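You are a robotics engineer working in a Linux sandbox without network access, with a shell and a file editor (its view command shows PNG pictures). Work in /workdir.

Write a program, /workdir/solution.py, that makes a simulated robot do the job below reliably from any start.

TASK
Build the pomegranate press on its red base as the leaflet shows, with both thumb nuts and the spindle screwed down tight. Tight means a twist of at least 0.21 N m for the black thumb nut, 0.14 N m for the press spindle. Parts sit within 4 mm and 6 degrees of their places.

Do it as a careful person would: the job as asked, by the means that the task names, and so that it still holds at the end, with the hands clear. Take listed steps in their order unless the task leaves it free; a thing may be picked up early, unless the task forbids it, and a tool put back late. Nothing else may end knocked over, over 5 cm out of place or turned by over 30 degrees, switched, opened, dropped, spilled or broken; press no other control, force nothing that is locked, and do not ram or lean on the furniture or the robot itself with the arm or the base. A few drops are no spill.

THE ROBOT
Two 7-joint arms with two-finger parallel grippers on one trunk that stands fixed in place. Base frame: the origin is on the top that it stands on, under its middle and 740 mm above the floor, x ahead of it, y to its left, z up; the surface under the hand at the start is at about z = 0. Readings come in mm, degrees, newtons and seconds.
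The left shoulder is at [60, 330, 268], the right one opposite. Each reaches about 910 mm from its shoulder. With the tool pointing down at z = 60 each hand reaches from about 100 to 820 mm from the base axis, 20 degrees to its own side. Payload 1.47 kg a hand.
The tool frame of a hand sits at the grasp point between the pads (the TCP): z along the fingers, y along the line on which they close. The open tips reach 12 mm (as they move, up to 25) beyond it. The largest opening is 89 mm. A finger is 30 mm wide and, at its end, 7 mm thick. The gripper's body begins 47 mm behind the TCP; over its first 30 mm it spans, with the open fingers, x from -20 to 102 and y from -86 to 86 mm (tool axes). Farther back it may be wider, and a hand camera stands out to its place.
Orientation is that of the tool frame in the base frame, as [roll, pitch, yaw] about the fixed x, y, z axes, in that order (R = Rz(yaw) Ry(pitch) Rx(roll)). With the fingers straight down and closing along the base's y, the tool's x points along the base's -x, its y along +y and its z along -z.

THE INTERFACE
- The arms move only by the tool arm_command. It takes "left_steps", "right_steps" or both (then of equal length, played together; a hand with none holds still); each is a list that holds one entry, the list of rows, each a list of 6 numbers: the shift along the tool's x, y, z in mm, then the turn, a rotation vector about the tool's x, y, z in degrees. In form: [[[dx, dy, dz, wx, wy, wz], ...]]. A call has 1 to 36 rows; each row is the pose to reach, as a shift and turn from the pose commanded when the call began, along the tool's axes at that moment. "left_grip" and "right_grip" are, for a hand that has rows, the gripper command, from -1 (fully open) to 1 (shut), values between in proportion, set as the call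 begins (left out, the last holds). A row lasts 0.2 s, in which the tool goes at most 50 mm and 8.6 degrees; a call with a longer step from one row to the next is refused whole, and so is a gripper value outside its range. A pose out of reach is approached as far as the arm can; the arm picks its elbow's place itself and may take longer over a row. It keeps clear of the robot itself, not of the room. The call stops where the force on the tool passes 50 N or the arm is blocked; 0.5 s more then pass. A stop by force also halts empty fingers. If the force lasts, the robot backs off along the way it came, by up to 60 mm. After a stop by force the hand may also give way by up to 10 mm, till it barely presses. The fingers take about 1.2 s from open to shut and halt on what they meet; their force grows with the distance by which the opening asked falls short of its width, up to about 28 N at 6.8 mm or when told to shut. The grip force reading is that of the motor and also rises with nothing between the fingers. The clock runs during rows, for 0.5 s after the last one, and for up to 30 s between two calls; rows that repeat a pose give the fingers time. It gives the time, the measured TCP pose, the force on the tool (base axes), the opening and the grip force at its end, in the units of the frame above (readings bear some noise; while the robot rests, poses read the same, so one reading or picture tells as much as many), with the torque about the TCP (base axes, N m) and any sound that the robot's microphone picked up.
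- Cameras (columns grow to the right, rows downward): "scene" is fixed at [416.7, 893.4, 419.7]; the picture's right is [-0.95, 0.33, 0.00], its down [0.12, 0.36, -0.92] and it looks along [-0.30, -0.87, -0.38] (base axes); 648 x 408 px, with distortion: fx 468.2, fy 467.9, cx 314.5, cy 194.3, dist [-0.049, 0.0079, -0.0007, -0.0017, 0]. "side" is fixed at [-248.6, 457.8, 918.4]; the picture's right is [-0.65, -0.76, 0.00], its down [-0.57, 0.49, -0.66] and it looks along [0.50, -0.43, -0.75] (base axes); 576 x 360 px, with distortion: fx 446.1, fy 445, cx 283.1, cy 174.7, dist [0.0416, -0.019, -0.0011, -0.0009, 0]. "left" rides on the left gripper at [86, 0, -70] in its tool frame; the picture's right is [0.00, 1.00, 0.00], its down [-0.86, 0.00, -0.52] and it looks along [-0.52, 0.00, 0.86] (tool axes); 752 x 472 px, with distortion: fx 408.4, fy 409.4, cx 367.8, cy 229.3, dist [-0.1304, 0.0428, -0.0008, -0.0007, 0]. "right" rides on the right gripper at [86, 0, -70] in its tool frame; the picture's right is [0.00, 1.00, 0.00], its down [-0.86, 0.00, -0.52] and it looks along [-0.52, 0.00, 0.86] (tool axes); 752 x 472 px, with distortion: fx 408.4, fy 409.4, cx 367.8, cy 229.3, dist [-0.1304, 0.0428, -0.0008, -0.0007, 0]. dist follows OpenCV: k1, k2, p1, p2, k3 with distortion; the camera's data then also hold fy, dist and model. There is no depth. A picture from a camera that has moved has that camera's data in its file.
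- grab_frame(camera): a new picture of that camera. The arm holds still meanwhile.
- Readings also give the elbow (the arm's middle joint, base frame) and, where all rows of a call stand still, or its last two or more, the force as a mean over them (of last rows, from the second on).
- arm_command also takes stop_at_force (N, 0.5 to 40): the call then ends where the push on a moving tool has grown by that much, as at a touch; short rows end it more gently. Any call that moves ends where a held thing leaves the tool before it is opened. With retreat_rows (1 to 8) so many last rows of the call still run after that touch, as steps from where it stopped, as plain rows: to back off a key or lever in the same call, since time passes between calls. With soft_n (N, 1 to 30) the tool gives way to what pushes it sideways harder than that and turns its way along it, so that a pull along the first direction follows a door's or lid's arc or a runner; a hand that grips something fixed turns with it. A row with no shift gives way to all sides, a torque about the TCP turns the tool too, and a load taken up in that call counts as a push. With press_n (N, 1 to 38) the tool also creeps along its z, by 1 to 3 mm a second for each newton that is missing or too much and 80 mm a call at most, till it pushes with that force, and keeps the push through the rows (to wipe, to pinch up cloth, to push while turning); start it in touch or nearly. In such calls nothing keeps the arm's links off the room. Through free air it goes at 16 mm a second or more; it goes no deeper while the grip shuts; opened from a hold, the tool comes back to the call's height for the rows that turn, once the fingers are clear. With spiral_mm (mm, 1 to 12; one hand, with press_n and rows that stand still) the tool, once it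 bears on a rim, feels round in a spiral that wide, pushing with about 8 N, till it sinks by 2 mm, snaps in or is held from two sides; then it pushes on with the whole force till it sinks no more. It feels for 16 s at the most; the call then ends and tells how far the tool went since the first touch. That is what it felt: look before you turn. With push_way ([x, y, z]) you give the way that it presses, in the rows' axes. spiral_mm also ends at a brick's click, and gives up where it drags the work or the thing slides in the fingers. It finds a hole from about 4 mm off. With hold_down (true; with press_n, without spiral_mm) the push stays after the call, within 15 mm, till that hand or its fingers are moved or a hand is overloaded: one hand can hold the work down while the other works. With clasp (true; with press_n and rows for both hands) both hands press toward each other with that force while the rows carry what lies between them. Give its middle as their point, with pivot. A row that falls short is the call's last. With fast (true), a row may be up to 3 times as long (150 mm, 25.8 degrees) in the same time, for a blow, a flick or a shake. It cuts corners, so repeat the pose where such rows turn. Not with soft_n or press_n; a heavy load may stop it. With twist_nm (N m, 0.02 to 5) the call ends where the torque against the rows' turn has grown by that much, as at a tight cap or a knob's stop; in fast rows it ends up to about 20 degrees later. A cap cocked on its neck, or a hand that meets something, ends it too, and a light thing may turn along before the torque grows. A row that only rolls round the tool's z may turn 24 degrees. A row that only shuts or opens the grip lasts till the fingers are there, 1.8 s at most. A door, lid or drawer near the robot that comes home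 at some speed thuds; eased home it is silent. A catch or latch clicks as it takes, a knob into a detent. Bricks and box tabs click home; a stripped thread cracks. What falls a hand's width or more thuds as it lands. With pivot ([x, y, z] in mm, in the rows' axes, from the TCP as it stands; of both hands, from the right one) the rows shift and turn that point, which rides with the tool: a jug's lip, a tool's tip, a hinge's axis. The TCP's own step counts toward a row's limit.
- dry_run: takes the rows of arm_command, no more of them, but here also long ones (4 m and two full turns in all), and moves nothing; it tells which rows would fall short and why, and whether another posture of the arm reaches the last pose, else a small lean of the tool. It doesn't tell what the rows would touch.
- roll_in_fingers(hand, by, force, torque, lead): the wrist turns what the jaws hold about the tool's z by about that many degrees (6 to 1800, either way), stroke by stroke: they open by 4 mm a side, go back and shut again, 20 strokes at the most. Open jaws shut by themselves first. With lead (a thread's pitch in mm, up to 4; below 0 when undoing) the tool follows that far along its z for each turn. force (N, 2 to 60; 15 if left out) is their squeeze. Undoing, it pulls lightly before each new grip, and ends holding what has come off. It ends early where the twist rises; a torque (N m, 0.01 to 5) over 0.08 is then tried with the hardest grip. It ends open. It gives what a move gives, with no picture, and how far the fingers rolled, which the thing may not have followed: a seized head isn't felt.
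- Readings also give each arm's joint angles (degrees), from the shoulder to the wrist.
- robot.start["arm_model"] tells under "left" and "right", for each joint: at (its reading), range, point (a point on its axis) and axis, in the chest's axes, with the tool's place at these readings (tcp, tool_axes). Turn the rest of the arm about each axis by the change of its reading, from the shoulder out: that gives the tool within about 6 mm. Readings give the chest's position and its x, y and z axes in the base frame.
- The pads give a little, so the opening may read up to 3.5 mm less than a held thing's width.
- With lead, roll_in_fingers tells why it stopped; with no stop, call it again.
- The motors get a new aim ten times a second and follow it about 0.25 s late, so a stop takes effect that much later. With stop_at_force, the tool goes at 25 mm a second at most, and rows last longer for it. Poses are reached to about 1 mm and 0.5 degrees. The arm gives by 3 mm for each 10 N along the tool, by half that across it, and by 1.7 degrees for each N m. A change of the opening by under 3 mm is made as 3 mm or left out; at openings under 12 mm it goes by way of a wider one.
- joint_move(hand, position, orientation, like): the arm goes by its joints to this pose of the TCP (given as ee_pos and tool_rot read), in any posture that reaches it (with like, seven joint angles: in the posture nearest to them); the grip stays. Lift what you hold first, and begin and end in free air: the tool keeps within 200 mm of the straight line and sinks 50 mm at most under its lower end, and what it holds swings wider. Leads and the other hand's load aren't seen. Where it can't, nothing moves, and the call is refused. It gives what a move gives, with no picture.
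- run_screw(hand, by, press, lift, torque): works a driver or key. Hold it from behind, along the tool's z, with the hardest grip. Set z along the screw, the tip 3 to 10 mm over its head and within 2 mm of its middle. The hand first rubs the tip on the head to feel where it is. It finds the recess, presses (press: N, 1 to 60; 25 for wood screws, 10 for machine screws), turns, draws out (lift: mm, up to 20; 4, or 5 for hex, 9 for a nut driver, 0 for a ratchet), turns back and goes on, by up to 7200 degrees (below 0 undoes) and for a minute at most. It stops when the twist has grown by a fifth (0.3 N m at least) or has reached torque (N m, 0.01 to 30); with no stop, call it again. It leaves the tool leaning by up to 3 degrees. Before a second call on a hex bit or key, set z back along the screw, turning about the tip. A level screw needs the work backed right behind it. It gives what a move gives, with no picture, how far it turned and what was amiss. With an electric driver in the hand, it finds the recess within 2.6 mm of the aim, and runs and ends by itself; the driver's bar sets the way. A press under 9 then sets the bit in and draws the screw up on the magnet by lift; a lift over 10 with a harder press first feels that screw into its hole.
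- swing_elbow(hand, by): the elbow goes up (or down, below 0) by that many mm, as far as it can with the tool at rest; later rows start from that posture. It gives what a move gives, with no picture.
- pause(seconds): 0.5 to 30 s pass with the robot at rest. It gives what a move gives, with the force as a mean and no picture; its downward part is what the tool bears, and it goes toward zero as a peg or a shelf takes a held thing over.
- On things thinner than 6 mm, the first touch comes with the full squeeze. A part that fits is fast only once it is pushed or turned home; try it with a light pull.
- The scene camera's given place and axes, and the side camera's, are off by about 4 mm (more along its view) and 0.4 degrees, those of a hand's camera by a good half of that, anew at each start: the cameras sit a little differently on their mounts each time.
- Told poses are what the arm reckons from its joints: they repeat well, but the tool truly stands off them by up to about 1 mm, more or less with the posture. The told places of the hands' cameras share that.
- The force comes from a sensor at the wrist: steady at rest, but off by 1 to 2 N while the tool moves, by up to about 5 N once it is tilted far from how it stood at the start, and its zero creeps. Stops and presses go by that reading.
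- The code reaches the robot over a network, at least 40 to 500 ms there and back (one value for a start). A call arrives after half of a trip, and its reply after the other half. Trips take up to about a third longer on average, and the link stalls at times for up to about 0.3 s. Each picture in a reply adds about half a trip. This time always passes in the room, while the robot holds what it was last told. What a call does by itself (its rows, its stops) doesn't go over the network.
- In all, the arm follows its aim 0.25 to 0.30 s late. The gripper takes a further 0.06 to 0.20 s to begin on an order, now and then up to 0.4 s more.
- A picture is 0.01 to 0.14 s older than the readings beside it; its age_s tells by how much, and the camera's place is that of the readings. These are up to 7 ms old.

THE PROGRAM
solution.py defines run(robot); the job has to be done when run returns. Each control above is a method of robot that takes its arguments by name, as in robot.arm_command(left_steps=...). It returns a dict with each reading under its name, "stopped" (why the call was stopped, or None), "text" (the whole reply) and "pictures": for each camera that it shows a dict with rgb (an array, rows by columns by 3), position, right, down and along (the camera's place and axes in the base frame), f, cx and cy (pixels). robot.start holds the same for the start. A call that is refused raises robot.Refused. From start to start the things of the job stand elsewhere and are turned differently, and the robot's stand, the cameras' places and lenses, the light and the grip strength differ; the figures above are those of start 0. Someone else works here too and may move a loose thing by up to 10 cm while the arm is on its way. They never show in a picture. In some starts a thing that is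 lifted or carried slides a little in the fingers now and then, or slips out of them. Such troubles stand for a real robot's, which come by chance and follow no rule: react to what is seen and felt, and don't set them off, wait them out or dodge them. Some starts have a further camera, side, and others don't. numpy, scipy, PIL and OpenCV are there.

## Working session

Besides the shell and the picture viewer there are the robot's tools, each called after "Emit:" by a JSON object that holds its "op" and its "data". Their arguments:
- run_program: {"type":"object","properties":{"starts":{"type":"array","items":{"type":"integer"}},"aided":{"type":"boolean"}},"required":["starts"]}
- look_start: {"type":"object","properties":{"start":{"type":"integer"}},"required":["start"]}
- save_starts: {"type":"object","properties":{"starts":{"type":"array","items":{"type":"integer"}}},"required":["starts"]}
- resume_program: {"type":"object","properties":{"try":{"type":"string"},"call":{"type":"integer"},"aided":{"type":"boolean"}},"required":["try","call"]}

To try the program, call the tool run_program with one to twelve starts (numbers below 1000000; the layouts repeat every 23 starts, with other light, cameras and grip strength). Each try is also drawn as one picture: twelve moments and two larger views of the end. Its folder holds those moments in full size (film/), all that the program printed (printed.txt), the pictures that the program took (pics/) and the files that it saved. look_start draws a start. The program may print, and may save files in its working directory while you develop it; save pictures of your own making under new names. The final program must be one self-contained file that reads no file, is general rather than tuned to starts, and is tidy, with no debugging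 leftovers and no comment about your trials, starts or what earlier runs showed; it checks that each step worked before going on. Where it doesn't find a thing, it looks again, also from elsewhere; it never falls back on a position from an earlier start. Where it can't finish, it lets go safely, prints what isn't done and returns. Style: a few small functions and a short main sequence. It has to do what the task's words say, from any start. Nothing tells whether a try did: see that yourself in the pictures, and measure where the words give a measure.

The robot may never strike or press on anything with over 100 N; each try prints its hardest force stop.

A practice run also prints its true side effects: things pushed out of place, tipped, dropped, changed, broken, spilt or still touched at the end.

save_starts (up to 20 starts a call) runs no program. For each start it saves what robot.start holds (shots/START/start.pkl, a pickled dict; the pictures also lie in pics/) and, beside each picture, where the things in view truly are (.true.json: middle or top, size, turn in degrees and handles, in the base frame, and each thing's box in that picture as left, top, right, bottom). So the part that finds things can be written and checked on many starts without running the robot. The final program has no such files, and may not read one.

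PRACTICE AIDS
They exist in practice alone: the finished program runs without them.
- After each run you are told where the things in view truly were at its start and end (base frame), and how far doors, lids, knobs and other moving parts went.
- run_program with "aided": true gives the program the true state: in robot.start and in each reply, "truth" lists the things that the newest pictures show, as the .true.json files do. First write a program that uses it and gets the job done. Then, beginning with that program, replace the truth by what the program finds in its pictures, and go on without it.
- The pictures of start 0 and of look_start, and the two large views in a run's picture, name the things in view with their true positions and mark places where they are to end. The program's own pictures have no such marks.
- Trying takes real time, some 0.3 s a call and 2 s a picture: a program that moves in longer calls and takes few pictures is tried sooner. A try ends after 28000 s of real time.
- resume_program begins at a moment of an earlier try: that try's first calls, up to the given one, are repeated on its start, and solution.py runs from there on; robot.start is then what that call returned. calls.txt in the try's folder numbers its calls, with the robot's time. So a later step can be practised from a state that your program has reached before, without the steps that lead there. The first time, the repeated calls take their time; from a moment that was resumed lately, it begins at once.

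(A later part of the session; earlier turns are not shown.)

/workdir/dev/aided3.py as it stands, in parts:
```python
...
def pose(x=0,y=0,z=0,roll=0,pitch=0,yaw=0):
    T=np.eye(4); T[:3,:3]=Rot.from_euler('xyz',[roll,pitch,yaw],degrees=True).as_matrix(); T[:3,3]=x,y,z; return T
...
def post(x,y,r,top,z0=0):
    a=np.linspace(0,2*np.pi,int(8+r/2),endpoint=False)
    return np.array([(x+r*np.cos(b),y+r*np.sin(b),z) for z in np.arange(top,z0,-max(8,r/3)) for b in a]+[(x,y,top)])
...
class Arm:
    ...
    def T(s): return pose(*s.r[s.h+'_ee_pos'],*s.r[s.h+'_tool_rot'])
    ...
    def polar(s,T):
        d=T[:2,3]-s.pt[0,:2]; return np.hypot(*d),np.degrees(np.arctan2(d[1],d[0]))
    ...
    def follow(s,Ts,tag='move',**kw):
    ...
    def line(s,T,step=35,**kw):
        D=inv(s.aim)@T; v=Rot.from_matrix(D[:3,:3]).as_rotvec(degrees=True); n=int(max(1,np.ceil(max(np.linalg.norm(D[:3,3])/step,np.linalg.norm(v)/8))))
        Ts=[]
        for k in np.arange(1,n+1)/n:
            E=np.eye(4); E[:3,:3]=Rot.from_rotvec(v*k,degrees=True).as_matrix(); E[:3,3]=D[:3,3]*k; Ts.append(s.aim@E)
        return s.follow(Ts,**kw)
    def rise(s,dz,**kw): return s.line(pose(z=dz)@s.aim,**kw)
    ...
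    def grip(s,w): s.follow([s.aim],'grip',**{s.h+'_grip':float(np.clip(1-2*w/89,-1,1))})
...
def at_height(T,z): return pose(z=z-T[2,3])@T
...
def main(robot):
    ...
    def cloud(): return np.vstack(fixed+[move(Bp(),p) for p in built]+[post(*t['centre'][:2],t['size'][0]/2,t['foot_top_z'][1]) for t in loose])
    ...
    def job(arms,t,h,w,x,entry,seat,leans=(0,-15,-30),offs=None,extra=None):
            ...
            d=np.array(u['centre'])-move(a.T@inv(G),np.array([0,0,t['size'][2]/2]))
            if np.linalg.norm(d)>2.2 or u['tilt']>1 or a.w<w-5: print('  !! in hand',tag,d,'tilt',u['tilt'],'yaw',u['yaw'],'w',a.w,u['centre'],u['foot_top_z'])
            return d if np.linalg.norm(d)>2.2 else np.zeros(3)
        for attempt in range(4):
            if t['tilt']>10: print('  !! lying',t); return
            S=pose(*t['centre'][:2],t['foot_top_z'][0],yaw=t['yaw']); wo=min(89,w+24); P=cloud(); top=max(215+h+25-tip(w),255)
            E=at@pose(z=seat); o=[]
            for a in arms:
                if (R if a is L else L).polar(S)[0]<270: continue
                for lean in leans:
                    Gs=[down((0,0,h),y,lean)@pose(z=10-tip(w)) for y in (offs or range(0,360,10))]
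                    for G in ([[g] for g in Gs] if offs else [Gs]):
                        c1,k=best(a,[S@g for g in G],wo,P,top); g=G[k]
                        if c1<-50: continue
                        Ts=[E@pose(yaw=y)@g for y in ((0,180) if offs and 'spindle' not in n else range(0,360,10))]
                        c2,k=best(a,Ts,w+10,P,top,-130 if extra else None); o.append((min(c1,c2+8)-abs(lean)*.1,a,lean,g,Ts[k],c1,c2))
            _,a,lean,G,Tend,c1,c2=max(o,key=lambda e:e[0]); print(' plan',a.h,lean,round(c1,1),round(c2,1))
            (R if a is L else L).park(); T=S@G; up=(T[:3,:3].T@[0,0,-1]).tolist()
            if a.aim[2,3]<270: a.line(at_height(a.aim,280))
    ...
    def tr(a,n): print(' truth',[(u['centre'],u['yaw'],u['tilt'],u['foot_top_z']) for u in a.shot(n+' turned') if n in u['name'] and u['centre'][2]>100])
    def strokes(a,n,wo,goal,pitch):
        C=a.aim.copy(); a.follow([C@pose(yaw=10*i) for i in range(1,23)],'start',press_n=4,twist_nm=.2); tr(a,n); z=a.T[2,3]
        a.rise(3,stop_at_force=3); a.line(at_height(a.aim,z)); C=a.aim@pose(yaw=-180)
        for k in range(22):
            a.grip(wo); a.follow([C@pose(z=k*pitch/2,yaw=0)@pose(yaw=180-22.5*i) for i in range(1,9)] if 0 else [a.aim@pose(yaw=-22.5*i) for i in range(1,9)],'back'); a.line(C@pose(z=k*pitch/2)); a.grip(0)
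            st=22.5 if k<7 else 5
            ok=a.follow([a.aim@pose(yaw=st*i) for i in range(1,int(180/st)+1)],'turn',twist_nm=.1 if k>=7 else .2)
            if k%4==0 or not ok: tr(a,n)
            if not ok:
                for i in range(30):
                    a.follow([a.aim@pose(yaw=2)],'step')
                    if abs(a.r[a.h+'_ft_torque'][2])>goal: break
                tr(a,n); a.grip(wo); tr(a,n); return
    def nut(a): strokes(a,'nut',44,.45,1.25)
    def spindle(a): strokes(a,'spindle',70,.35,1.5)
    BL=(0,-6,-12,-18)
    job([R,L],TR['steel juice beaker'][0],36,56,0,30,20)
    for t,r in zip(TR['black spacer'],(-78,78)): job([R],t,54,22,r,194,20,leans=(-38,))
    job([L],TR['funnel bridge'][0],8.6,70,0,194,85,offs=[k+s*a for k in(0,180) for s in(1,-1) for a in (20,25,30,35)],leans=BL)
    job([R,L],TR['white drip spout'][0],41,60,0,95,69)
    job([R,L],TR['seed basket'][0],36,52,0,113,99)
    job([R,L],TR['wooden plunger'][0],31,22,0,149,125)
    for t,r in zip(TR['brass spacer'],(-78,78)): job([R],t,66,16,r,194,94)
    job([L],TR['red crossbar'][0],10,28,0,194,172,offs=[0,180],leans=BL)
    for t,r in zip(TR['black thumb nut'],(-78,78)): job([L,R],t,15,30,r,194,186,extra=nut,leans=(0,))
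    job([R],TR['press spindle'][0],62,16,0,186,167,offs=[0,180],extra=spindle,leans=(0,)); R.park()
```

```bash
cd /workdir && for s in 0 1; do echo "### $s"; grep '==\|!!\|??\|plan\|bottom at\|spiral\|heard\|reach' runs/012_start$s/printed.txt | cut -c1-420 | sed 's/np.float64//g'; done; awk '/== black thumb/{p=1} p' runs/012_start0/printed.txt | grep 'start t\|turn t\|step t\|truth\|==\|asked\|changed' | sed 's/\[[-0-9]*, [-0-9]*, [-0-9]*, 1[0-9]*, .*\] \[/ [/' | cut -c1-130 | awk '/== black thumb/{n++} n!=2 || /spindle/{print} /== press/{n=3}'
```

```text
### 0
== steel juice beaker
 plan right -30 20.0 9.6
 bottom at 19.8 seat 20
== black spacer
 plan right -38 20.0 11.8
 bottom at 20.2 seat 20
== black spacer
 plan right -38 20.0 11.8
 bottom at 20.2 seat 20
== funnel bridge
 plan left -12 20.0 10.1
  !! moved steel mill crown [365.0, 500.0, 25.0] 180.0 -> [270.0, 500.0, 25.0] 180.0 0
 bottom at 84.4 seat 85
== white drip spout
 plan right 0 20.0 7.4
 bottom at 68.8 seat 69
== seed basket
 plan right 0 14.0 13.9
 bottom at 99.3 seat 99
== wooden plunger
 plan left -15 20.0 0.5
 bottom at 130.2 seat 125
== brass spacer
 plan right 0 20.0 9.2
 bottom at 93.8 seat 94
== brass spacer
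 plan right 0 20.0 9.2
 bottom at 93.7 seat 94
== red crossbar
 plan left -6 20.0 15.8
 bottom at 171.9 seat 172
== black thumb nut
 plan left 0 18.3 7.7
 bottom at 193.9 seat 186
== black thumb nut
 plan left 0 20.0 5.5
 bottom at 193.3 seat 186
== press spindle
 plan right 0 20.0 19.3
 bottom at 167.5 seat 167
### 1
== steel juice beaker
 plan right -30 20.0 9.6
 bottom at 19.5 seat 20
== black spacer
 plan right -38 20.0 11.8
  swing t=77.4 r [273.5 176.1 269. ] -4.9 w 20.4 F [0.0, 0.3, 0.0] M [-0.03, 0.04, -0.02] [60, 12, 24, 104, -46, 71, -74] ['right hand out of reach, approached as far as the arm can: row 15 (row 15: the arm would meet the other arm; short by 4.0 mm and 1.0 degrees)']
  move t=78.2 r [273.6 175.8 268.9] -4.9 w 20.4 F [-0.2, 0.1, 0.0] M [-0.01, 0.01, 0.0] [60, 12, 24, 104, -46, 71, -74] ['right hand out of reach, approached as far as the arm can: row 1 (row 1: the arm would meet the other arm; short by 6.0 mm and 0.0 degrees)']
  move t=80.9 r [273.5 176.4 235.1] -4.9 w 20.4 F [0.0, 0.2, 0.0] M [-0.02, 0.03, -0.02] [60, 14, 24, 106, -48, 68, -71] ['right hand out of reach, approached as far as the arm can: row 2 (row 2: the arm would meet the other arm; short by 9.0 mm and 0.0 degrees)']
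  move t=81.7 r [273.6 176.3 235.1] -4.9 w 20.4 F [-0.1, 0.2, 0.0] M [-0.02, 0.03, -0.02] [60, 14, 24, 106, -48, 68, -71] ['right hand out of reach, approached as far as the arm can: row 1 (row 1: the arm would meet the other arm; short by 22.0 mm and 0.0 degrees)']
 bottom at 169.3 seat 20
  grip t=83.1 r [273.6 176.3 235.1] -4.9 w 31.6 F [-0.1, 0.2, 0.3] M [-0.01, 0.01, -0.01] [60, 14, 24, 106, -48, 68, -71] ['heard: thud']
  move t=85.1 r [273.6 176.4 268.8] -4.8 w 31.6 F [0.0, 0.2, -0.1] M [-0.03, 0.0, -0.02] [59, 12, 24, 104, -46, 71, -74] ['right hand out of reach, approached as far as the arm can: row 1 (row 1: the arm would meet the other arm; short by 27.0 mm and 0.0 degrees)']
== black spacer
 plan right -38 20.0 11.8
 bottom at 20.2 seat 20
== funnel bridge
 plan left -6 20.0 16.2
  !! moved steel mill crown [365.0, 500.0, 25.0] 180.0 -> [270.0, 500.0, 25.0] 180.0 0
  !! moved steel mill crown [270.0, 500.0, 25.0] 180.0 -> [365.0, 500.0, 25.0] 180.0 0
  !! moved steel mill crown [365.0, 500.0, 25.0] 180.0 -> [270.0, 500.0, 25.0] 180.0 0
  !! in hand seated [-0.1  1.1  7.5] tilt 3 yaw -90.0 w 69.6 [255.0, 123.0, 87.0] [77.0, 98.0]
 bottom at 74.5 seat 85
== white drip spout
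 plan right 0 20.0 7.4
  !! in hand seated [ 1.1 -1.2  0.1] tilt 6 yaw -29.0 w 59.2 [256.0, 122.0, 86.0] [60.0, 112.0]
 bottom at 63.9 seat 69
== seed basket
 plan right 0 20.0 13.9
  !! in hand seated [-0.4 -0.3  0.7] tilt 2 yaw -80.0 w 51.6 [255.0, 122.0, 119.0] [93.0, 145.0]
 bottom at 93.3 seat 99
== wooden plunger
 plan right 0 13.4 -0.4
  !! in hand seated [-0.6 -0.3  3. ] tilt 3 yaw 121.0 w 25.6 [255.0, 123.0, 160.0] [141.0, 179.0]
 bottom at 140.0 seat 125
== brass spacer
 plan right 0 20.0 9.2
 bottom at 81.8 seat 94
== brass spacer
 plan right 0 20.0 9.2
 bottom at 95.9 seat 94
== red crossbar
 plan left -6 20.0 15.8
  !! in hand seated [0.4 1.2 0.5] tilt 5 yaw 90.0 w 28.0 [255.0, 123.0, 179.0] [164.0, 194.0]
 bottom at 171.5 seat 172
== black thumb nut
 plan left 0 16.7 7.1
 bottom at 193.3 seat 186
== black thumb nut
 plan left 0 20.0 5.8
  !! moved red crossbar [255.0, 123.0, 179.0] 90.0 -> [255.0, 123.0, 174.0] 90.0 5
  ?? new place {'name': 'black thumb nut', 'centre': [373.0, -18.0, 9.0], 'size': [30.0, 30.0, 18.0], 'yaw': -173.0, 'tilt': 0, 'foot_top_z': [0.0, 18.0]}
  !! gone at near
  !! now [372.0, -20.0, 9.0] -173.0
 plan left 0 20.0 5.8
 bottom at 193.2 seat 186
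== press spindle
 plan right 0 20.0 19.3
  !! moved brass spacer [255.0, 201.0, 118.0] -27.0 -> [256.0, 201.0, 132.0] -27.0 0
  !! moved funnel bridge [255.0, 122.0, 83.0] -90.0 -> [255.0, 123.0, 89.0] -90.0 0
  !! moved white drip spout [256.0, 122.0, 84.0] -30.0 -> [256.0, 123.0, 90.0] -31.0 0
  !! moved seed basket [256.0, 126.0, 116.0] -78.0 -> [256.0, 124.0, 123.0] -79.0 0
  !! moved wooden plunger [257.0, 129.0, 140.0] 112.0 -> [257.0, 125.0, 147.0] 112.0 0
  !! moved red crossbar [255.0, 123.0, 174.0] 90.0 -> [255.0, 122.0, 179.0] 89.0 0
 bottom at 166.8 seat 167
== black thumb nut
  start t=418.0 l [235.  170.8 222.4] 51.0 w 30.0 F [-0.8, 0.8, 3.2] M [0.03, 0.03, 0.03] [75, -55, -26, 156, -22, 78, -64] 
 truth [([235.0, 171.0, 202.0], -38.0, 0, [193.0, 211.0])]
  turn t=429.8 l [235.  170.8 221.6] 51.1 w 30.0 F [0.9, -1.1, -2.1] M [0.0, -0.02, -0.03] [75, -56, -26, 156, -22, 77, -64] 
 truth [([235.0, 171.0, 201.0], 143.0, 0, [192.0, 210.0])]
  turn t=439.5 l [235.2 170.8 221.8] 51.0 w 30.0 F [-0.2, -0.5, 0.2] M [0.01, 0.01, -0.02] [75, -55, -26, 156, -21, 77, -65] 
  turn t=448.4 l [234.8 170.4 220.9] 50.7 w 30.0 F [-0.8, -0.5, 1.1] M [-0.03, -0.03, 0.0] [75, -56, -26, 156, -21, 77, -65] 
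  turn t=457.1 l [234.8 170.6 220.4] 50.9 w 30.0 F [-0.9, -0.3, 0.4] M [0.03, -0.05, -0.02] [75, -56, -26, 156, -22, 77, -65] 
  turn t=466.4 l [234.8 170.8 219.3] 51.1 w 30.0 F [0.6, -0.4, -2.4] M [-0.1, -0.1, -0.03] [74, -56, -26, 157, -22, 77, -64] 
 truth [([235.0, 171.0, 199.0], 143.0, 0, [190.0, 208.0])]
  turn t=476.0 l [234.6 170.2 218.9] 51.3 w 30.0 F [-0.1, -5.5, 0.2] M [0.01, 0.06, 0.02] [74, -55, -26, 157, -21, 77, -65] 
  turn t=484.8 l [234.9 170.7 218.9] 50.6 w 30.0 F [-0.1, -1.0, 0.0] M [-0.04, -0.06, -0.03] [74, -55, -26, 156, -21, 77, -65] 
  turn t=499.0 l [235.2 170.6 218.4] 51.1 w 30.0 F [-0.8, 0.9, 1.0] M [-0.06, 0.01, 0.01] [74, -55, -25, 156, -21, 77, -65] 
  turn t=513.7 l [235.  170.7 217.5] 51.1 w 30.0 F [3.2, -2.3, 0.0] M [0.04, -0.01, 0.02] [74, -55, -26, 157, -21, 77, -65] 
 truth [([235.0, 171.0, 196.0], 144.0, 0, [187.0, 205.0])]
  turn t=529.2 l [235.  170.7 216.2] 51.0 w 30.0 F [0.3, 0.4, -1.3] M [-0.1, 0.02, 0.03] [74, -55, -25, 157, -21, 76, -65] 
  turn t=543.3 l [234.9 170.5 216.6] 100.3 w 30.0 F [-0.6, 0.1, 0.2] M [-0.08, 0.01, -0.05]  ['stopped in row 27 (left hand): the 
 truth [([235.0, 171.0, 195.0], -166.0, 0, [186.0, 204.0])]
  step t=544.5 l [235.  170.5 216.5] 98.8 w 30.0 F [0.1, -0.5, 0.2] M [0.07, -0.03, 0.09] [61, -51, -16, 158, -12, 73, -26] 
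  step t=545.5 l [235.  170.5 216.5] 96.8 w 30.0 F [0.2, 0.0, 0.4] M [0.03, -0.03, 0.05] [62, -52, -16, 158, -13, 73, -28] 
  step t=546.5 l [235.  170.5 216.5] 94.8 w 30.0 F [0.0, -0.1, 0.3] M [-0.02, -0.02, 0.11] [62, -52, -16, 158, -13, 73, -30] 
  step t=547.6 l [235.  170.5 216.5] 92.7 w 30.0 F [0.3, -0.6, 0.2] M [-0.1, 0.08, 0.13] [62, -52, -17, 158, -13, 73, -32] 
  step t=548.5 l [235.  170.5 216.5] 90.9 w 30.0 F [-0.8, 0.1, -0.1] M [-0.08, -0.07, 0.15] [63, -52, -17, 158, -14, 73, -33] 
  step t=549.5 l [235.  170.5 216.5] 88.8 w 30.0 F [-0.9, 0.4, 0.0] M [-0.05, -0.14, 0.12] [63, -52, -18, 158, -14, 74, -35] 
  step t=550.4 l [234.9 170.5 216.5] 86.8 w 30.0 F [-0.6, -0.1, 0.2] M [-0.03, -0.14, 0.16] [64, -52, -18, 158, -14, 74, -36] 
  step t=551.4 l [234.9 170.5 216.5] 84.9 w 30.0 F [0.0, 0.0, 0.2] M [-0.01, 0.01, 0.19] [64, -52, -18, 158, -15, 74, -38] 
  step t=552.3 l [234.9 170.5 216.5] 82.8 w 30.0 F [0.9, -0.1, -0.1] M [0.02, 0.11, 0.21] [65, -52, -19, 158, -15, 74, -40] 
  step t=553.2 l [234.9 170.5 216.5] 81.0 w 30.0 F [0.2, 0.0, 0.0] M [-0.01, -0.04, 0.22] [65, -52, -19, 158, -15, 74, -41] 
  step t=554.2 l [234.9 170.5 216.5] 78.9 w 30.0 F [-1.3, 0.1, 0.2] M [-0.05, -0.03, 0.23] [66, -52, -19, 158, -16, 74, -43] 
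  step t=555.1 l [234.9 170.6 216.5] 77.0 w 29.6 F [-0.4, 0.5, 0.1] M [-0.03, 0.04, 0.25] [66, -53, -20, 158, -16, 74, -45] 
  step t=556.1 l [234.9 170.6 216.5] 74.9 w 29.6 F [-0.2, 0.0, 0.0] M [0.03, -0.02, 0.23] [67, -53, -20, 157, -16, 74, -46] 
  step t=557.0 l [234.9 170.6 216.5] 73.0 w 29.6 F [-0.3, 0.2, 0.2] M [-0.03, -0.04, 0.21] [67, -53, -20, 157, -17, 74, -48] 
  step t=558.0 l [234.9 170.7 216.5] 70.7 w 29.2 F [0.2, 0.1, 0.2] M [0.0, -0.04, 0.13] [68, -53, -21, 157, -17, 74, -50] 
  step t=558.9 l [234.9 170.7 216.5] 69.1 w 29.2 F [-1.2, -0.1, 0.5] M [-0.04, -0.02, 0.24] [68, -53, -21, 157, -17, 74, -51] 
  step t=559.8 l [235.  170.7 216.5] 66.9 w 29.2 F [-0.6, 0.1, 0.3] M [0.06, -0.08, 0.24] [69, -54, -22, 157, -18, 75, -52] 
  step t=560.8 l [235.  170.8 216.5] 65.2 w 29.2 F [-0.2, -0.1, 0.2] M [0.01, -0.01, 0.32] [70, -54, -22, 157, -18, 75, -54] 
  step t=561.8 l [235.  170.8 216.3] 63.1 w 29.2 F [-0.3, 0.0, 0.1] M [0.05, -0.03, 0.33] [70, -54, -23, 157, -19, 75, -56] 
  step t=562.8 l [235.  170.8 216.3] 61.1 w 29.2 F [0.0, -0.2, 0.0] M [-0.01, 0.03, 0.37] [71, -54, -23, 157, -19, 75, -57] 
  step t=563.7 l [235.  170.8 216.3] 59.2 w 28.8 F [-0.5, -0.6, 0.1] M [0.05, -0.03, 0.39] [71, -54, -24, 157, -19, 75, -59] 
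  step t=564.7 l [235.  170.8 216.3] 57.1 w 28.8 F [-1.0, 0.2, 0.6] M [0.14, 0.04, 0.38] [72, -54, -24, 157, -20, 76, -61] 
  step t=565.6 l [235.  170.8 216.3] 55.4 w 28.8 F [-0.1, -0.6, 0.4] M [0.15, 0.07, 0.41] [72, -54, -24, 157, -20, 76, -62] 
  step t=566.6 l [235.1 170.8 216.2] 53.2 w 29.2 F [0.3, -1.2, 0.0] M [0.26, 0.11, 0.35] [73, -55, -25, 157, -20, 76, -64] 
  step t=567.5 l [235.1 170.8 216.2] 51.4 w 29.2 F [-1.0, 0.3, 0.0] M [-0.27, -0.21, 0.38] [73, -55, -25, 157, -21, 76, -65] 
  step t=568.5 l [235.1 170.9 216.1] 49.4 w 29.2 F [0.2, -1.7, 0.2] M [0.12, 0.04, 0.47] [74, -55, -25, 157, -21, 76, -67] 
 truth [([235.0, 171.0, 195.0], 157.0, 0, [186.0, 204.0])]
 truth [([235.0, 171.0, 195.0], 157.0, 0, [186.0, 204.0])]
 truth [ -0.    0.4 195. ] 157.0 0 [186.0, 204.0]
== press spindle
  start t=790.6 r [235.4  93.2 243.8] 160.6 w 16.0 F [0.8, -0.7, 2.9] M [0.01, 0.19, 0.02] [35, -3, 32, 117, 2, 66, 85] 
 truth [([235.0, 93.0, 200.0], 161.0, 0, [167.0, 234.0])]
  turn t=803.4 r [235.9  93.  242.8] 161.0 w 16.0 F [1.8, 0.8, -0.2] M [0.08, 0.19, -0.04] [34, -3, 33, 117, 2, 65, 85] 
 truth [([235.0, 93.0, 199.0], -19.0, 0, [166.0, 233.0])]
  turn t=814.0 r [235.4  93.  241.8] 161.0 w 16.0 F [-0.9, 0.9, -0.2] M [0.06, 0.18, -0.03] [33, -3, 34, 118, 2, 65, 85] 
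  turn t=824.0 r [236.1  93.  241.3] 161.1 w 16.0 F [1.8, 0.3, -2.1] M [0.14, 0.17, -0.04] [33, -3, 34, 118, 2, 65, 85] 
  turn t=834.4 r [235.4  93.1 241.2] 160.8 w 16.0 F [1.1, -0.2, -0.1] M [0.07, 0.2, 0.0] [32, -3, 34, 118, 2, 65, 85] 
  turn t=843.8 r [235.3  93.1 239.7] 161.0 w 16.0 F [-0.9, 1.1, 0.1] M [0.04, 0.23, 0.0] [32, -3, 35, 118, 2, 65, 85] 
 truth [([235.0, 93.0, 197.0], -19.0, 0, [163.0, 230.0])]
  turn t=854.3 r [235.7  92.8 239.2] 160.9 w 16.0 F [1.3, 0.8, -0.1] M [0.12, 0.15, -0.04] [32, -3, 35, 118, 2, 64, 85] 
  turn t=864.4 r [235.9  92.9 238.9] 161.0 w 16.0 F [0.7, -0.6, 0.0] M [0.1, 0.15, -0.04] [32, -3, 35, 118, 2, 65, 85] 
  turn t=880.1 r [235.8  93.  237.6] 161.1 w 16.0 F [1.5, 0.5, -1.4] M [0.13, 0.16, -0.04] [32, -3, 35, 118, 2, 64, 85] 
  turn t=896.7 r [235.6  93.  237. ] 161.1 w 16.0 F [1.1, 0.6, 0.0] M [0.11, 0.09, -0.04] [31, -3, 35, 118, 2, 64, 85] 
 truth [([235.0, 93.0, 194.0], -19.0, 0, [160.0, 227.0])]
  turn t=913.6 r [235.9  93.  236.2] 161.2 w 16.0 F [1.2, 0.6, -0.1] M [0.13, 0.1, -0.03] [32, -3, 35, 118, 2, 64, 85] 
  turn t=927.3 r [235.7  92.9 235.9] -141.3 w 16.0 F [1.0, -0.5, 0.0] M [0.08, 0.15, -0.14]  ['stopped in row 26 (right hand): the
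 truth [([235.0, 93.0, 193.0], 39.0, 0, [159.0, 226.0])]
  step t=928.5 r [235.7  93.  235.9] -142.4 w 16.0 F [1.3, -0.7, 0.5] M [0.08, 0.15, 0.13] [33, -3, 34, 118, 2, 64, 28] 
  step t=929.5 r [235.7  93.  235.9] -144.4 w 16.0 F [1.4, -0.7, 0.1] M [0.08, 0.19, 0.14] [33, -3, 34, 118, 2, 64, 30] 
  step t=930.4 r [235.7  93.  235.9] -146.5 w 16.0 F [1.6, -0.8, 0.4] M [0.08, 0.21, 0.16] [33, -3, 34, 118, 2, 64, 32] 
  step t=931.5 r [235.7  93.  235.8] -148.3 w 16.0 F [1.3, -0.7, 0.2] M [0.07, 0.18, 0.18] [33, -3, 34, 118, 2, 64, 34] 
  step t=932.4 r [235.7  93.  235.8] -150.6 w 16.0 F [1.2, -0.7, 0.4] M [0.08, 0.16, 0.19] [33, -3, 34, 118, 2, 64, 37] 
  step t=933.4 r [235.7  93.  235.8] -152.3 w 16.0 F [1.3, -0.9, 0.2] M [0.11, 0.17, 0.2] [33, -3, 34, 118, 2, 64, 38] 
  step t=934.3 r [235.7  93.  235.8] -154.5 w 16.0 F [1.6, -0.8, 0.2] M [0.09, 0.21, 0.23] [33, -3, 34, 118, 2, 64, 40] 
  step t=935.3 r [235.7  93.  235.8] -156.3 w 16.0 F [1.4, -0.8, 0.5] M [0.09, 0.19, 0.24] [33, -3, 34, 118, 2, 64, 42] 
  step t=936.2 r [235.7  93.  235.8] -158.2 w 16.0 F [1.1, -0.8, 0.3] M [0.09, 0.15, 0.24] [32, -3, 34, 118, 2, 64, 44] 
  step t=937.2 r [235.7  93.  235.8] -159.7 w 16.0 F [1.9, -1.3, 0.5] M [0.08, 0.21, 0.64] [32, -3, 34, 118, 2, 64, 46] 
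 truth [([235.0, 93.0, 192.0], 21.0, 0, [159.0, 226.0])]
 truth [([235.0, 93.0, 192.0], 21.0, 0, [159.0, 226.0])]
 truth [ -0.  -1. 192.] 21.0 0 [159.0, 226.0]
```

```bash
cd /workdir && awk '/== wooden/{p=1} /== brass/{p=0} p' runs/012_start0/printed.txt | cut -c1-150 | tail -14; python3 - <<'E'
s=open('dev/aided3.py').read()
i=s.index("    def strokes("); j=s.index("    BL=")
s=s[:i]+'''    def strokes(a,n,wo,goal,pitch):
        a.follow([a.aim@pose(yaw=10*i) for i in range(1,23)],'start',press_n=4,twist_nm=.2); z=a.T[2,3]
        print(' fast?',not a.rise(3,stop_at_force=3)); a.line(at_height(a.aim,z)); C=a.aim.copy(); turned=0; total=0
        for k in range(22):
            a.grip(wo); zero=a.r[a.h+'_ft_torque'][2]; C=C@pose(z=pitch/2)
            a.follow([a.aim@pose(yaw=-22.5*i) for i in range(1,9)],'back'); a.line(C@pose(yaw=-180)); a.grip(0)
            st=22.5 if k<8 else 5
            ok=a.follow([a.aim@pose(yaw=st*i) for i in range(1,int(180/st)+1)],'turn',twist_nm=.1 if k>=8 else .2)
            if not ok:
                tr(a,n); M=[]
                for i in range(25):
                    a.follow([a.aim@pose(yaw=3)],'step'); M.append(a.r[a.h+'_ft_torque'][2]-zero)
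                    if M[-1]>goal: break
                print(' == stroke',k,'twist',np.round(M,2).tolist()); tr(a,n); a.grip(wo); tr(a,n); return
    def nut(a): strokes(a,'nut',44,.4,1.25)
    def spindle(a): strokes(a,'spindle',70,.32,1.5)
'''+s[j:]
s=s.replace("[0],31,22,0,149,125)","[0],33,26,0,149,131)")
s=s.replace("                if (R if a is L else L).polar(S)[0]<270: continue\n","                if (R if a is L else L).polar(S)[0]<270: continue\n                P=np.vstack([cloud(),post(60,-330 if a is L else 330,150,700,180)])\n")
open('dev/aided3.py','w').write(s)
E
cp dev/aided3.py solution.py
```

```text
  grip t=264.3 l [119.3 172.2  45.2] 106.9 w 24.4 F [0.2, -0.3, 0.5] M [0.02, 0.01, 0.01] [68, -28, 3, 175, 1, 47, -3] 
  move t=266.2 l [119.1 172.4  80.9] 106.9 w 24.4 F [-0.1, -0.1, -0.4] M [0.03, 0.0, 0.0] [68, -37, 3, 173, 1, 58, -4] 
  move t=268.2 l [119.1 172.4 254.9] 106.9 w 24.4 F [0.2, -0.7, 0.0] M [0.09, 0.04, 0.0] [68, -50, 2, 150, 0, 95, -4] 
  swing t=270.2 l [236.8  89.1 254.7] 90.9 w 24.4 F [-0.1, 0.1, -0.6] M [0.0, -0.02, 0.01] [68, -24, -7, 134, -10, 83, -25] 
  move t=271.3 l [235.8  89.3 209.2] 91.0 w 24.4 F [0.4, 0.2, -0.2] M [-0.03, 0.06, 0.02] [67, -22, -7, 140, -10, 75, -24] 
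  move t=273.5 l [236.2  89.7 186.4] 91.0 w 24.4 F [0.0, -0.2, -0.2] M [0.03, 0.0, 0.01] [67, -20, -7, 143, -10, 71, -24] 
  move t=274.4 l [236.2  89.2 180.4] 91.0 w 24.4 F [-0.1, -0.3, -0.1] M [0.04, -0.01, 0.0] [67, -20, -7, 143, -10, 70, -24] 
  move t=275.7 l [236.4  88.9 175.7] 91.0 w 24.4 F [0.1, 0.1, 0.9] M [0.04, 0.06, 0.0] [66, -19, -7, 144, -10, 69, -24] ["stopped in row 1 (left hand)
 bottom at 130.2 seat 125
  grip t=277.5 l [236.4  88.8 175.8] 91.0 w 26.4 F [0.4, 0.0, 0.5] M [0.07, 0.04, 0.01] [66, -19, -7, 144, -10, 69, -24] 
  move t=278.6 l [236.1  89.1 205.6] 91.0 w 26.4 F [0.0, 0.0, -0.4] M [0.02, -0.01, 0.0] [66, -22, -6, 140, -10, 75, -25] 
  move t=280.0 l [235.9  89.7 290. ] 91.0 w 26.4 F [0.1, -0.3, -0.5] M [0.06, 0.01, 0.01] [66, -24, -5, 129, -9, 89, -26] 
  grip t=281.9 l [236.   89.3 290.3] 91.0 w 88.8 F [0.2, -0.3, 0.1] M [0.04, 0.03, 0.01] [66, -24, -5, 129, -9, 89, -26] 
 truth [  0.   0. 148.] -168.0 0 [131.0, 165.0]
```

Emit:
{"op": "run_program", "data": {"starts": [2,3,5,7,9,12], "aided": true}}

```text
start 2: the program ran to its end; ended at 1041 s after 584 calls; force stops 0; side effects: none; picture: runs/013_start2/film.png
truly, at the start (base frame, mm): red press base middle [245.0, 104.0, 97.0], turned -84.0 degrees; steel juice beaker middle [64.0, -200.0, 26.0], turned -162.0 degrees; black spacer middle [365.0, -216.0, 42.0], turned 176.0 degrees; brass spacer middle [359.0, -322.0, 48.0], turned 176.0 degrees; black spacer middle [362.0, -269.0, 42.0], turned 176.0 degrees; brass spacer middle [355.0, -375.0, 48.0], turned 176.0 degrees; funnel bridge middle [258.0, 395.0, 18.0], turned 16.0 degrees; white drip spout middle [264.0, -230.0, 34.0], turned 176.0 degrees; seed basket middle [102.0, 57.0, 25.0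], turned 177.0 degrees; wooden plunger middle [125.0, 138.0, 17.0], turned 152.0 degrees; red crossbar middle [281.0, 313.0, 21.0], turned 16.0 degrees; black thumb nut middle [355.0, 148.0, 9.0], turned 169.0 degrees; black thumb nut middle [359.0, 96.0, 9.0], turned -167.0 degrees; press spindle middle [257.0, -344.0, 46.0], turned -94.0 degrees; leaflet middle [512.0, 80.0, 133.0], turned -93.0 degrees; bar rest middle [269.0, 357.0, 7.0], turned 16.0 degrees
truly, at the end (base frame, mm): red press base middle [245.0, 104.0, 97.0], turned -84.0 degrees; steel juice beaker middle [246.0, 105.0, 46.0], turned -124.0 degrees; black spacer middle [237.0, 182.0, 53.0], turned 74.0 degrees; brass spacer middle [237.0, 182.0, 133.0], turned -85.0 degrees; black spacer middle [253.0, 26.0, 53.0], turned 74.0 degrees; brass spacer middle [253.0, 26.0, 133.0], turned 120.0 degrees; funnel bridge middle [245.0, 104.0, 90.0], turned -84.0 degrees; white drip spout middle [245.0, 104.0, 91.0], turned 157.0 degrees; seed basket middle [246.0, 104.0, 124.0], turned 76.0 degrees; wooden plunger middle [246.0, 103.0, 148.0], turned -131.0 degrees; red crossbar middle [245.0, 104.0, 179.0], turned 96.0 degrees; black thumb nut middle [237.0, 182.0, 195.0], turned -55.0 degrees; black thumb nut middle [254.0, 27.0, 195.0], turned -154.0 degrees; press spindle middle [245.0, 104.0, 192.0], turned 16.0 degrees; rock salt jar middle [270.0, 595.0, 74.0], turned 180.0 degrees; peppercorn jar middle [365.0, 595.0, 74.0], turned 180.0 degrees

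start 3: the program ran to its end; ended at 829 s after 579 calls; force stops 0; side effects: none; picture: runs/013_start3/film.png
truly, at the start (base frame, mm): red press base middle [308.0, 170.0, 97.0], turned -101.0 degrees; steel juice beaker middle [106.0, -70.0, 26.0], turned -170.0 degrees; black spacer middle [448.0, -162.0, 42.0], turned -175.0 degrees; brass spacer middle [457.0, -268.0, 48.0], turned -175.0 degrees; black spacer middle [453.0, -215.0, 42.0], turned -175.0 degrees; brass spacer middle [461.0, -321.0, 48.0], turned -175.0 degrees; funnel bridge middle [227.0, 440.0, 18.0], turned 9.0 degrees; white drip spout middle [350.0, -191.0, 34.0], turned -175.0 degrees; seed basket middle [164.0, 84.0, 25.0], turned -170.0 degrees; wooden plunger middle [155.0, 200.0, 17.0], turned 144.0 degrees; red crossbar middle [240.0, 356.0, 21.0], turned 9.0 degrees; black thumb nut middle [415.0, 220.0, 9.0], turned -180.0 degrees; black thumb nut middle [415.0, 150.0, 9.0], turned -180.0 degrees; press spindle middle [360.0, -305.0, 46.0], turned -85.0 degrees; steel mill crown middle [415.0, 550.0, 25.0], turned -180.0 degrees; steel mill crown middle [320.0, 550.0, 25.0], turned -180.0 degrees
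truly, at the end (base frame, mm): red press base middle [308.0, 170.0, 97.0], turned -101.0 degrees; steel juice beaker middle [308.0, 169.0, 46.0], turned -52.0 degrees; black spacer middle [438.0, 9.0, 33.0], turned 98.0 degrees; brass spacer middle [323.0, 247.0, 132.0], turned -35.0 degrees; black spacer middle [293.0, 93.0, 53.0], turned 49.0 degrees; brass spacer middle [293.0, 94.0, 133.0], turned -90.0 degrees; funnel bridge middle [308.0, 171.0, 90.0], turned -101.0 degrees; white drip spout middle [308.0, 170.0, 91.0], turned -101.0 degrees; seed basket middle [308.0, 171.0, 124.0], turned 108.0 degrees; wooden plunger middle [309.0, 172.0, 147.0], turned -159.0 degrees; red crossbar middle [308.0, 170.0, 179.0], turned 79.0 degrees; black thumb nut middle [322.0, 247.0, 195.0], turned -22.0 degrees; black thumb nut middle [293.0, 94.0, 195.0], turned 77.0 degrees; press spindle middle [308.0, 170.0, 192.0], turned 9.0 degrees; rock salt jar middle [320.0, 645.0, 74.0], turned -180.0 degrees; steel mill crown middle [320.0, 550.0, 25.0], turned -180.0 degrees

start 5: the program ran to its end; ended at 1594 s after 775 calls; force stops 7, the hardest at 80 N; side effects: none; picture: runs/013_start5/film.png
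truly, at the start (base frame, mm): red press base middle [244.0, 113.0, 97.0], turned -95.0 degrees; steel juice beaker middle [157.0, -233.0, 26.0], turned -149.0 degrees; black spacer middle [372.0, -208.0, 42.0], turned -178.0 degrees; brass spacer middle [376.0, -314.0, 48.0], turned -178.0 degrees; black spacer middle [374.0, -261.0, 42.0], turned -178.0 degrees; brass spacer middle [379.0, -367.0, 48.0], turned -178.0 degrees; funnel bridge middle [245.0, 371.0, 18.0], turned 2.0 degrees; white drip spout middle [273.0, -232.0, 34.0], turned -178.0 degrees; seed basket middle [119.0, 65.0, 25.0], turned 171.0 degrees; wooden plunger middle [115.0, 166.0, 17.0], turned 154.0 degrees; red crossbar middle [248.0, 286.0, 21.0], turned 2.0 degrees; black thumb nut middle [380.0, 235.0, 9.0], turned -169.0 degrees; black thumb nut middle [344.0, 176.0, 9.0], turned -179.0 degrees; press spindle middle [278.0, -347.0, 46.0], turned -88.0 degrees; leaflet middle [517.0, 147.0, 133.0], turned -92.0 degrees; steel mill crown middle [365.0, 500.0, 25.0], turned -180.0 degrees
truly, at the end (base frame, mm): red press base middle [244.0, 113.0, 97.0], turned -95.0 degrees; steel juice beaker middle [244.0, 112.0, 46.0], turned 94.0 degrees; black spacer middle [251.0, 191.0, 53.0], turned 66.0 degrees; brass spacer middle [251.0, 191.0, 125.0], turned -27.0 degrees; black spacer middle [236.0, 35.0, 53.0], turned 59.0 degrees; brass spacer middle [236.0, 36.0, 135.0], turned -73.0 degrees; funnel bridge middle [255.0, 111.0, 81.0], turned 75.0 degrees; white drip spout middle [254.0, 112.0, 82.0], turned -105.0 degrees; seed basket middle [255.0, 117.0, 114.0], turned -146.0 degrees; wooden plunger middle [237.0, 120.0, 157.0], turned -107.0 degrees; red crossbar middle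 [244.0, 113.0, 181.0], turned 85.0 degrees; black thumb nut middle [451.0, 225.0, 9.0], turned -158.0 degrees; black thumb nut middle [344.0, 180.0, 9.0], turned 180.0 degrees; press spindle middle [250.0, 109.0, 207.0], turned 156.0 degrees; rock salt jar middle [270.0, 595.0, 74.0], turned -180.0 degrees; peppercorn jar middle [365.0, 595.0, 74.0], turned -180.0 degrees

start 7: the program ran to its end; ended at 1300 s after 721 calls; force stops 1, the hardest at 65 N; side effects: none; picture: runs/013_start7/film.png
truly, at the start (base frame, mm): red press base middle [256.0, 90.0, 97.0], turned -101.0 degrees; steel juice beaker middle [99.0, -224.0, 26.0], turned -173.0 degrees; black spacer middle [376.0, -198.0, 42.0], turned 178.0 degrees; brass spacer middle [372.0, -304.0, 48.0], turned 178.0 degrees; black spacer middle [374.0, -251.0, 42.0], turned 178.0 degrees; brass spacer middle [370.0, -357.0, 48.0], turned 178.0 degrees; funnel bridge middle [257.0, 358.0, 18.0], turned -32.0 degrees; white drip spout middle [276.0, -214.0, 34.0], turned 178.0 degrees; seed basket middle [95.0, 77.0, 25.0], turned 151.0 degrees; wooden plunger middle [90.0, 161.0, 17.0], turned -177.0 degrees; red crossbar middle [213.0, 285.0, 21.0], turned -32.0 degrees; black thumb nut middle [375.0, 212.0, 9.0], turned 177.0 degrees; black thumb nut middle [376.0, 77.0, 9.0], turned 177.0 degrees; press spindle middle [271.0, -329.0, 46.0], turned -92.0 degrees; steel mill crown middle [365.0, 500.0, 25.0], turned -180.0 degrees; leaflet middle [518.0, 153.0, 133.0], turned -93.0 degrees
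truly, at the end (base frame, mm): red press base middle [255.0, 90.0, 97.0], turned -101.0 degrees; steel juice beaker middle [255.0, 89.0, 46.0], turned 88.0 degrees; black spacer middle [270.0, 167.0, 53.0], turned 85.0 degrees; brass spacer middle [271.0, 167.0, 125.0], turned -35.0 degrees; black spacer middle [241.0, 13.0, 53.0], turned 50.0 degrees; brass spacer middle [241.0, 13.0, 125.0], turned -82.0 degrees; funnel bridge middle [344.0, 15.0, 5.0], turned -93.0 degrees; white drip spout middle [256.0, 91.0, 68.0], turned 139.0 degrees; seed basket middle [255.0, 92.0, 101.0], turned 28.0 degrees; wooden plunger middle [256.0, 92.0, 125.0], turned 111.0 degrees; red crossbar middle [382.0, 143.0, 12.0], turned -98.0 degrees; black thumb nut middle [565.0, 655.0, 18.0], turned 62.0 degrees; black thumb nut middle [402.0, 71.0, 9.0], turned -173.0 degrees; press spindle middle [258.0, 90.0, 167.0], turned 159.0 degrees; rock salt jar middle [270.0, 595.0, 74.0], turned -180.0 degrees; peppercorn jar middle [365.0, 595.0, 74.0], turned -180.0 degrees

start 9: the program ran to its end; ended at 1045 s after 665 calls; force stops 3, the hardest at 83 N; side effects: none; picture: runs/013_start9/film.png
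truly, at the start (base frame, mm): red press base middle [241.0, 117.0, 97.0], turned -88.0 degrees; steel juice beaker middle [155.0, -258.0, 26.0], turned -165.0 degrees; black spacer middle [367.0, -192.0, 42.0], turned 180.0 degrees; brass spacer middle [366.0, -298.0, 48.0], turned 180.0 degrees; black spacer middle [367.0, -245.0, 42.0], turned 180.0 degrees; brass spacer middle [366.0, -351.0, 48.0], turned 180.0 degrees; funnel bridge middle [222.0, 404.0, 18.0], turned 11.0 degrees; white drip spout middle [267.0, -211.0, 34.0], turned 180.0 degrees; seed basket middle [85.0, 64.0, 25.0], turned 166.0 degrees; wooden plunger middle [126.0, 197.0, 17.0], turned -153.0 degrees; red crossbar middle [238.0, 320.0, 21.0], turned 11.0 degrees; black thumb nut middle [357.0, 225.0, 9.0], turned 171.0 degrees; black thumb nut middle [358.0, 172.0, 9.0], turned -179.0 degrees; press spindle middle [266.0, -326.0, 46.0], turned -90.0 degrees; leaflet middle [513.0, 95.0, 133.0], turned -90.0 degrees; bar rest middle [229.0, 365.0, 7.0], turned 11.0 degrees
truly, at the end (base frame, mm): red press base middle [241.0, 117.0, 97.0], turned -88.0 degrees; steel juice beaker middle [241.0, 117.0, 46.0], turned 124.0 degrees; black spacer middle [238.0, 195.0, 53.0], turned 70.0 degrees; brass spacer middle [238.0, 195.0, 133.0], turned -18.0 degrees; black spacer middle [243.0, 39.0, 53.0], turned 67.0 degrees; brass spacer middle [244.0, 39.0, 125.0], turned -76.0 degrees; funnel bridge middle [285.0, 132.0, 90.0], turned -54.0 degrees; white drip spout middle [284.0, 132.0, 91.0], turned -53.0 degrees; seed basket middle [371.0, 91.0, 25.0], turned 136.0 degrees; wooden plunger middle [242.0, 118.0, 41.0], turned 127.0 degrees; red crossbar middle [241.0, 118.0, 179.0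], turned -88.0 degrees; black thumb nut middle [238.0, 195.0, 195.0], turned 156.0 degrees; black thumb nut middle [358.0, 172.0, 9.0], turned -179.0 degrees; press spindle middle [241.0, 118.0, 192.0], turned 22.0 degrees; rock salt jar middle [270.0, 595.0, 74.0], turned 180.0 degrees; peppercorn jar middle [365.0, 595.0, 74.0], turned 180.0 degrees

start 12: the program ran to its end; ended at 999 s after 580 calls; force stops 0; side effects: none; picture: runs/013_start12/film.png
truly, at the start (base frame, mm): red press base middle [297.0, 148.0, 97.0], turned -96.0 degrees; steel juice beaker middle [107.0, -158.0, 26.0], turned -154.0 degrees; black spacer middle [423.0, -176.0, 42.0], turned 176.0 degrees; brass spacer middle [415.0, -282.0, 48.0], turned 176.0 degrees; black spacer middle [419.0, -229.0, 42.0], turned 176.0 degrees; brass spacer middle [411.0, -335.0, 48.0], turned 176.0 degrees; funnel bridge middle [260.0, 438.0, 18.0], turned -17.0 degrees; white drip spout middle [322.0, -189.0, 34.0], turned 176.0 degrees; seed basket middle [119.0, 125.0, 25.0], turned -157.0 degrees; wooden plunger middle [149.0, 206.0, 17.0], turned 171.0 degrees; red crossbar middle [235.0, 357.0, 21.0], turned -17.0 degrees; black thumb nut middle [374.0, 310.0, 9.0], turned 167.0 degrees; black thumb nut middle [408.0, 119.0, 9.0], turned 154.0 degrees; press spindle middle [313.0, -303.0, 46.0], turned -94.0 degrees; steel mill crown middle [415.0, 550.0, 25.0], turned 180.0 degrees; steel mill crown middle [320.0, 550.0, 25.0], turned 180.0 degrees
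truly, at the end (base frame, mm): red press base middle [297.0, 148.0, 97.0], turned -96.0 degrees; steel juice beaker middle [297.0, 148.0, 46.0], turned -176.0 degrees; black spacer middle [430.0, -1.0, 10.0], turned 29.0 degrees; brass spacer middle [306.0, 226.0, 132.0], turned -29.0 degrees; black spacer middle [289.0, 70.0, 53.0], turned -126.0 degrees; brass spacer middle [289.0, 70.0, 133.0], turned -84.0 degrees; funnel bridge middle [298.0, 149.0, 89.0], turned -97.0 degrees; white drip spout middle [297.0, 148.0, 90.0], turned 145.0 degrees; seed basket middle [297.0, 148.0, 123.0], turned -157.0 degrees; wooden plunger middle [297.0, 149.0, 147.0], turned -123.0 degrees; red crossbar middle [297.0, 147.0, 179.0], turned 83.0 degrees; black thumb nut middle [306.0, 226.0, 195.0], turned -125.0 degrees; black thumb nut middle [289.0, 71.0, 195.0], turned -61.0 degrees; press spindle middle [297.0, 147.0, 192.0], turned 14.0 degrees; rock salt jar middle [320.0, 645.0, 74.0], turned 180.0 degrees; steel mill crown middle [320.0, 550.0, 25.0], turned 180.0 degrees
```

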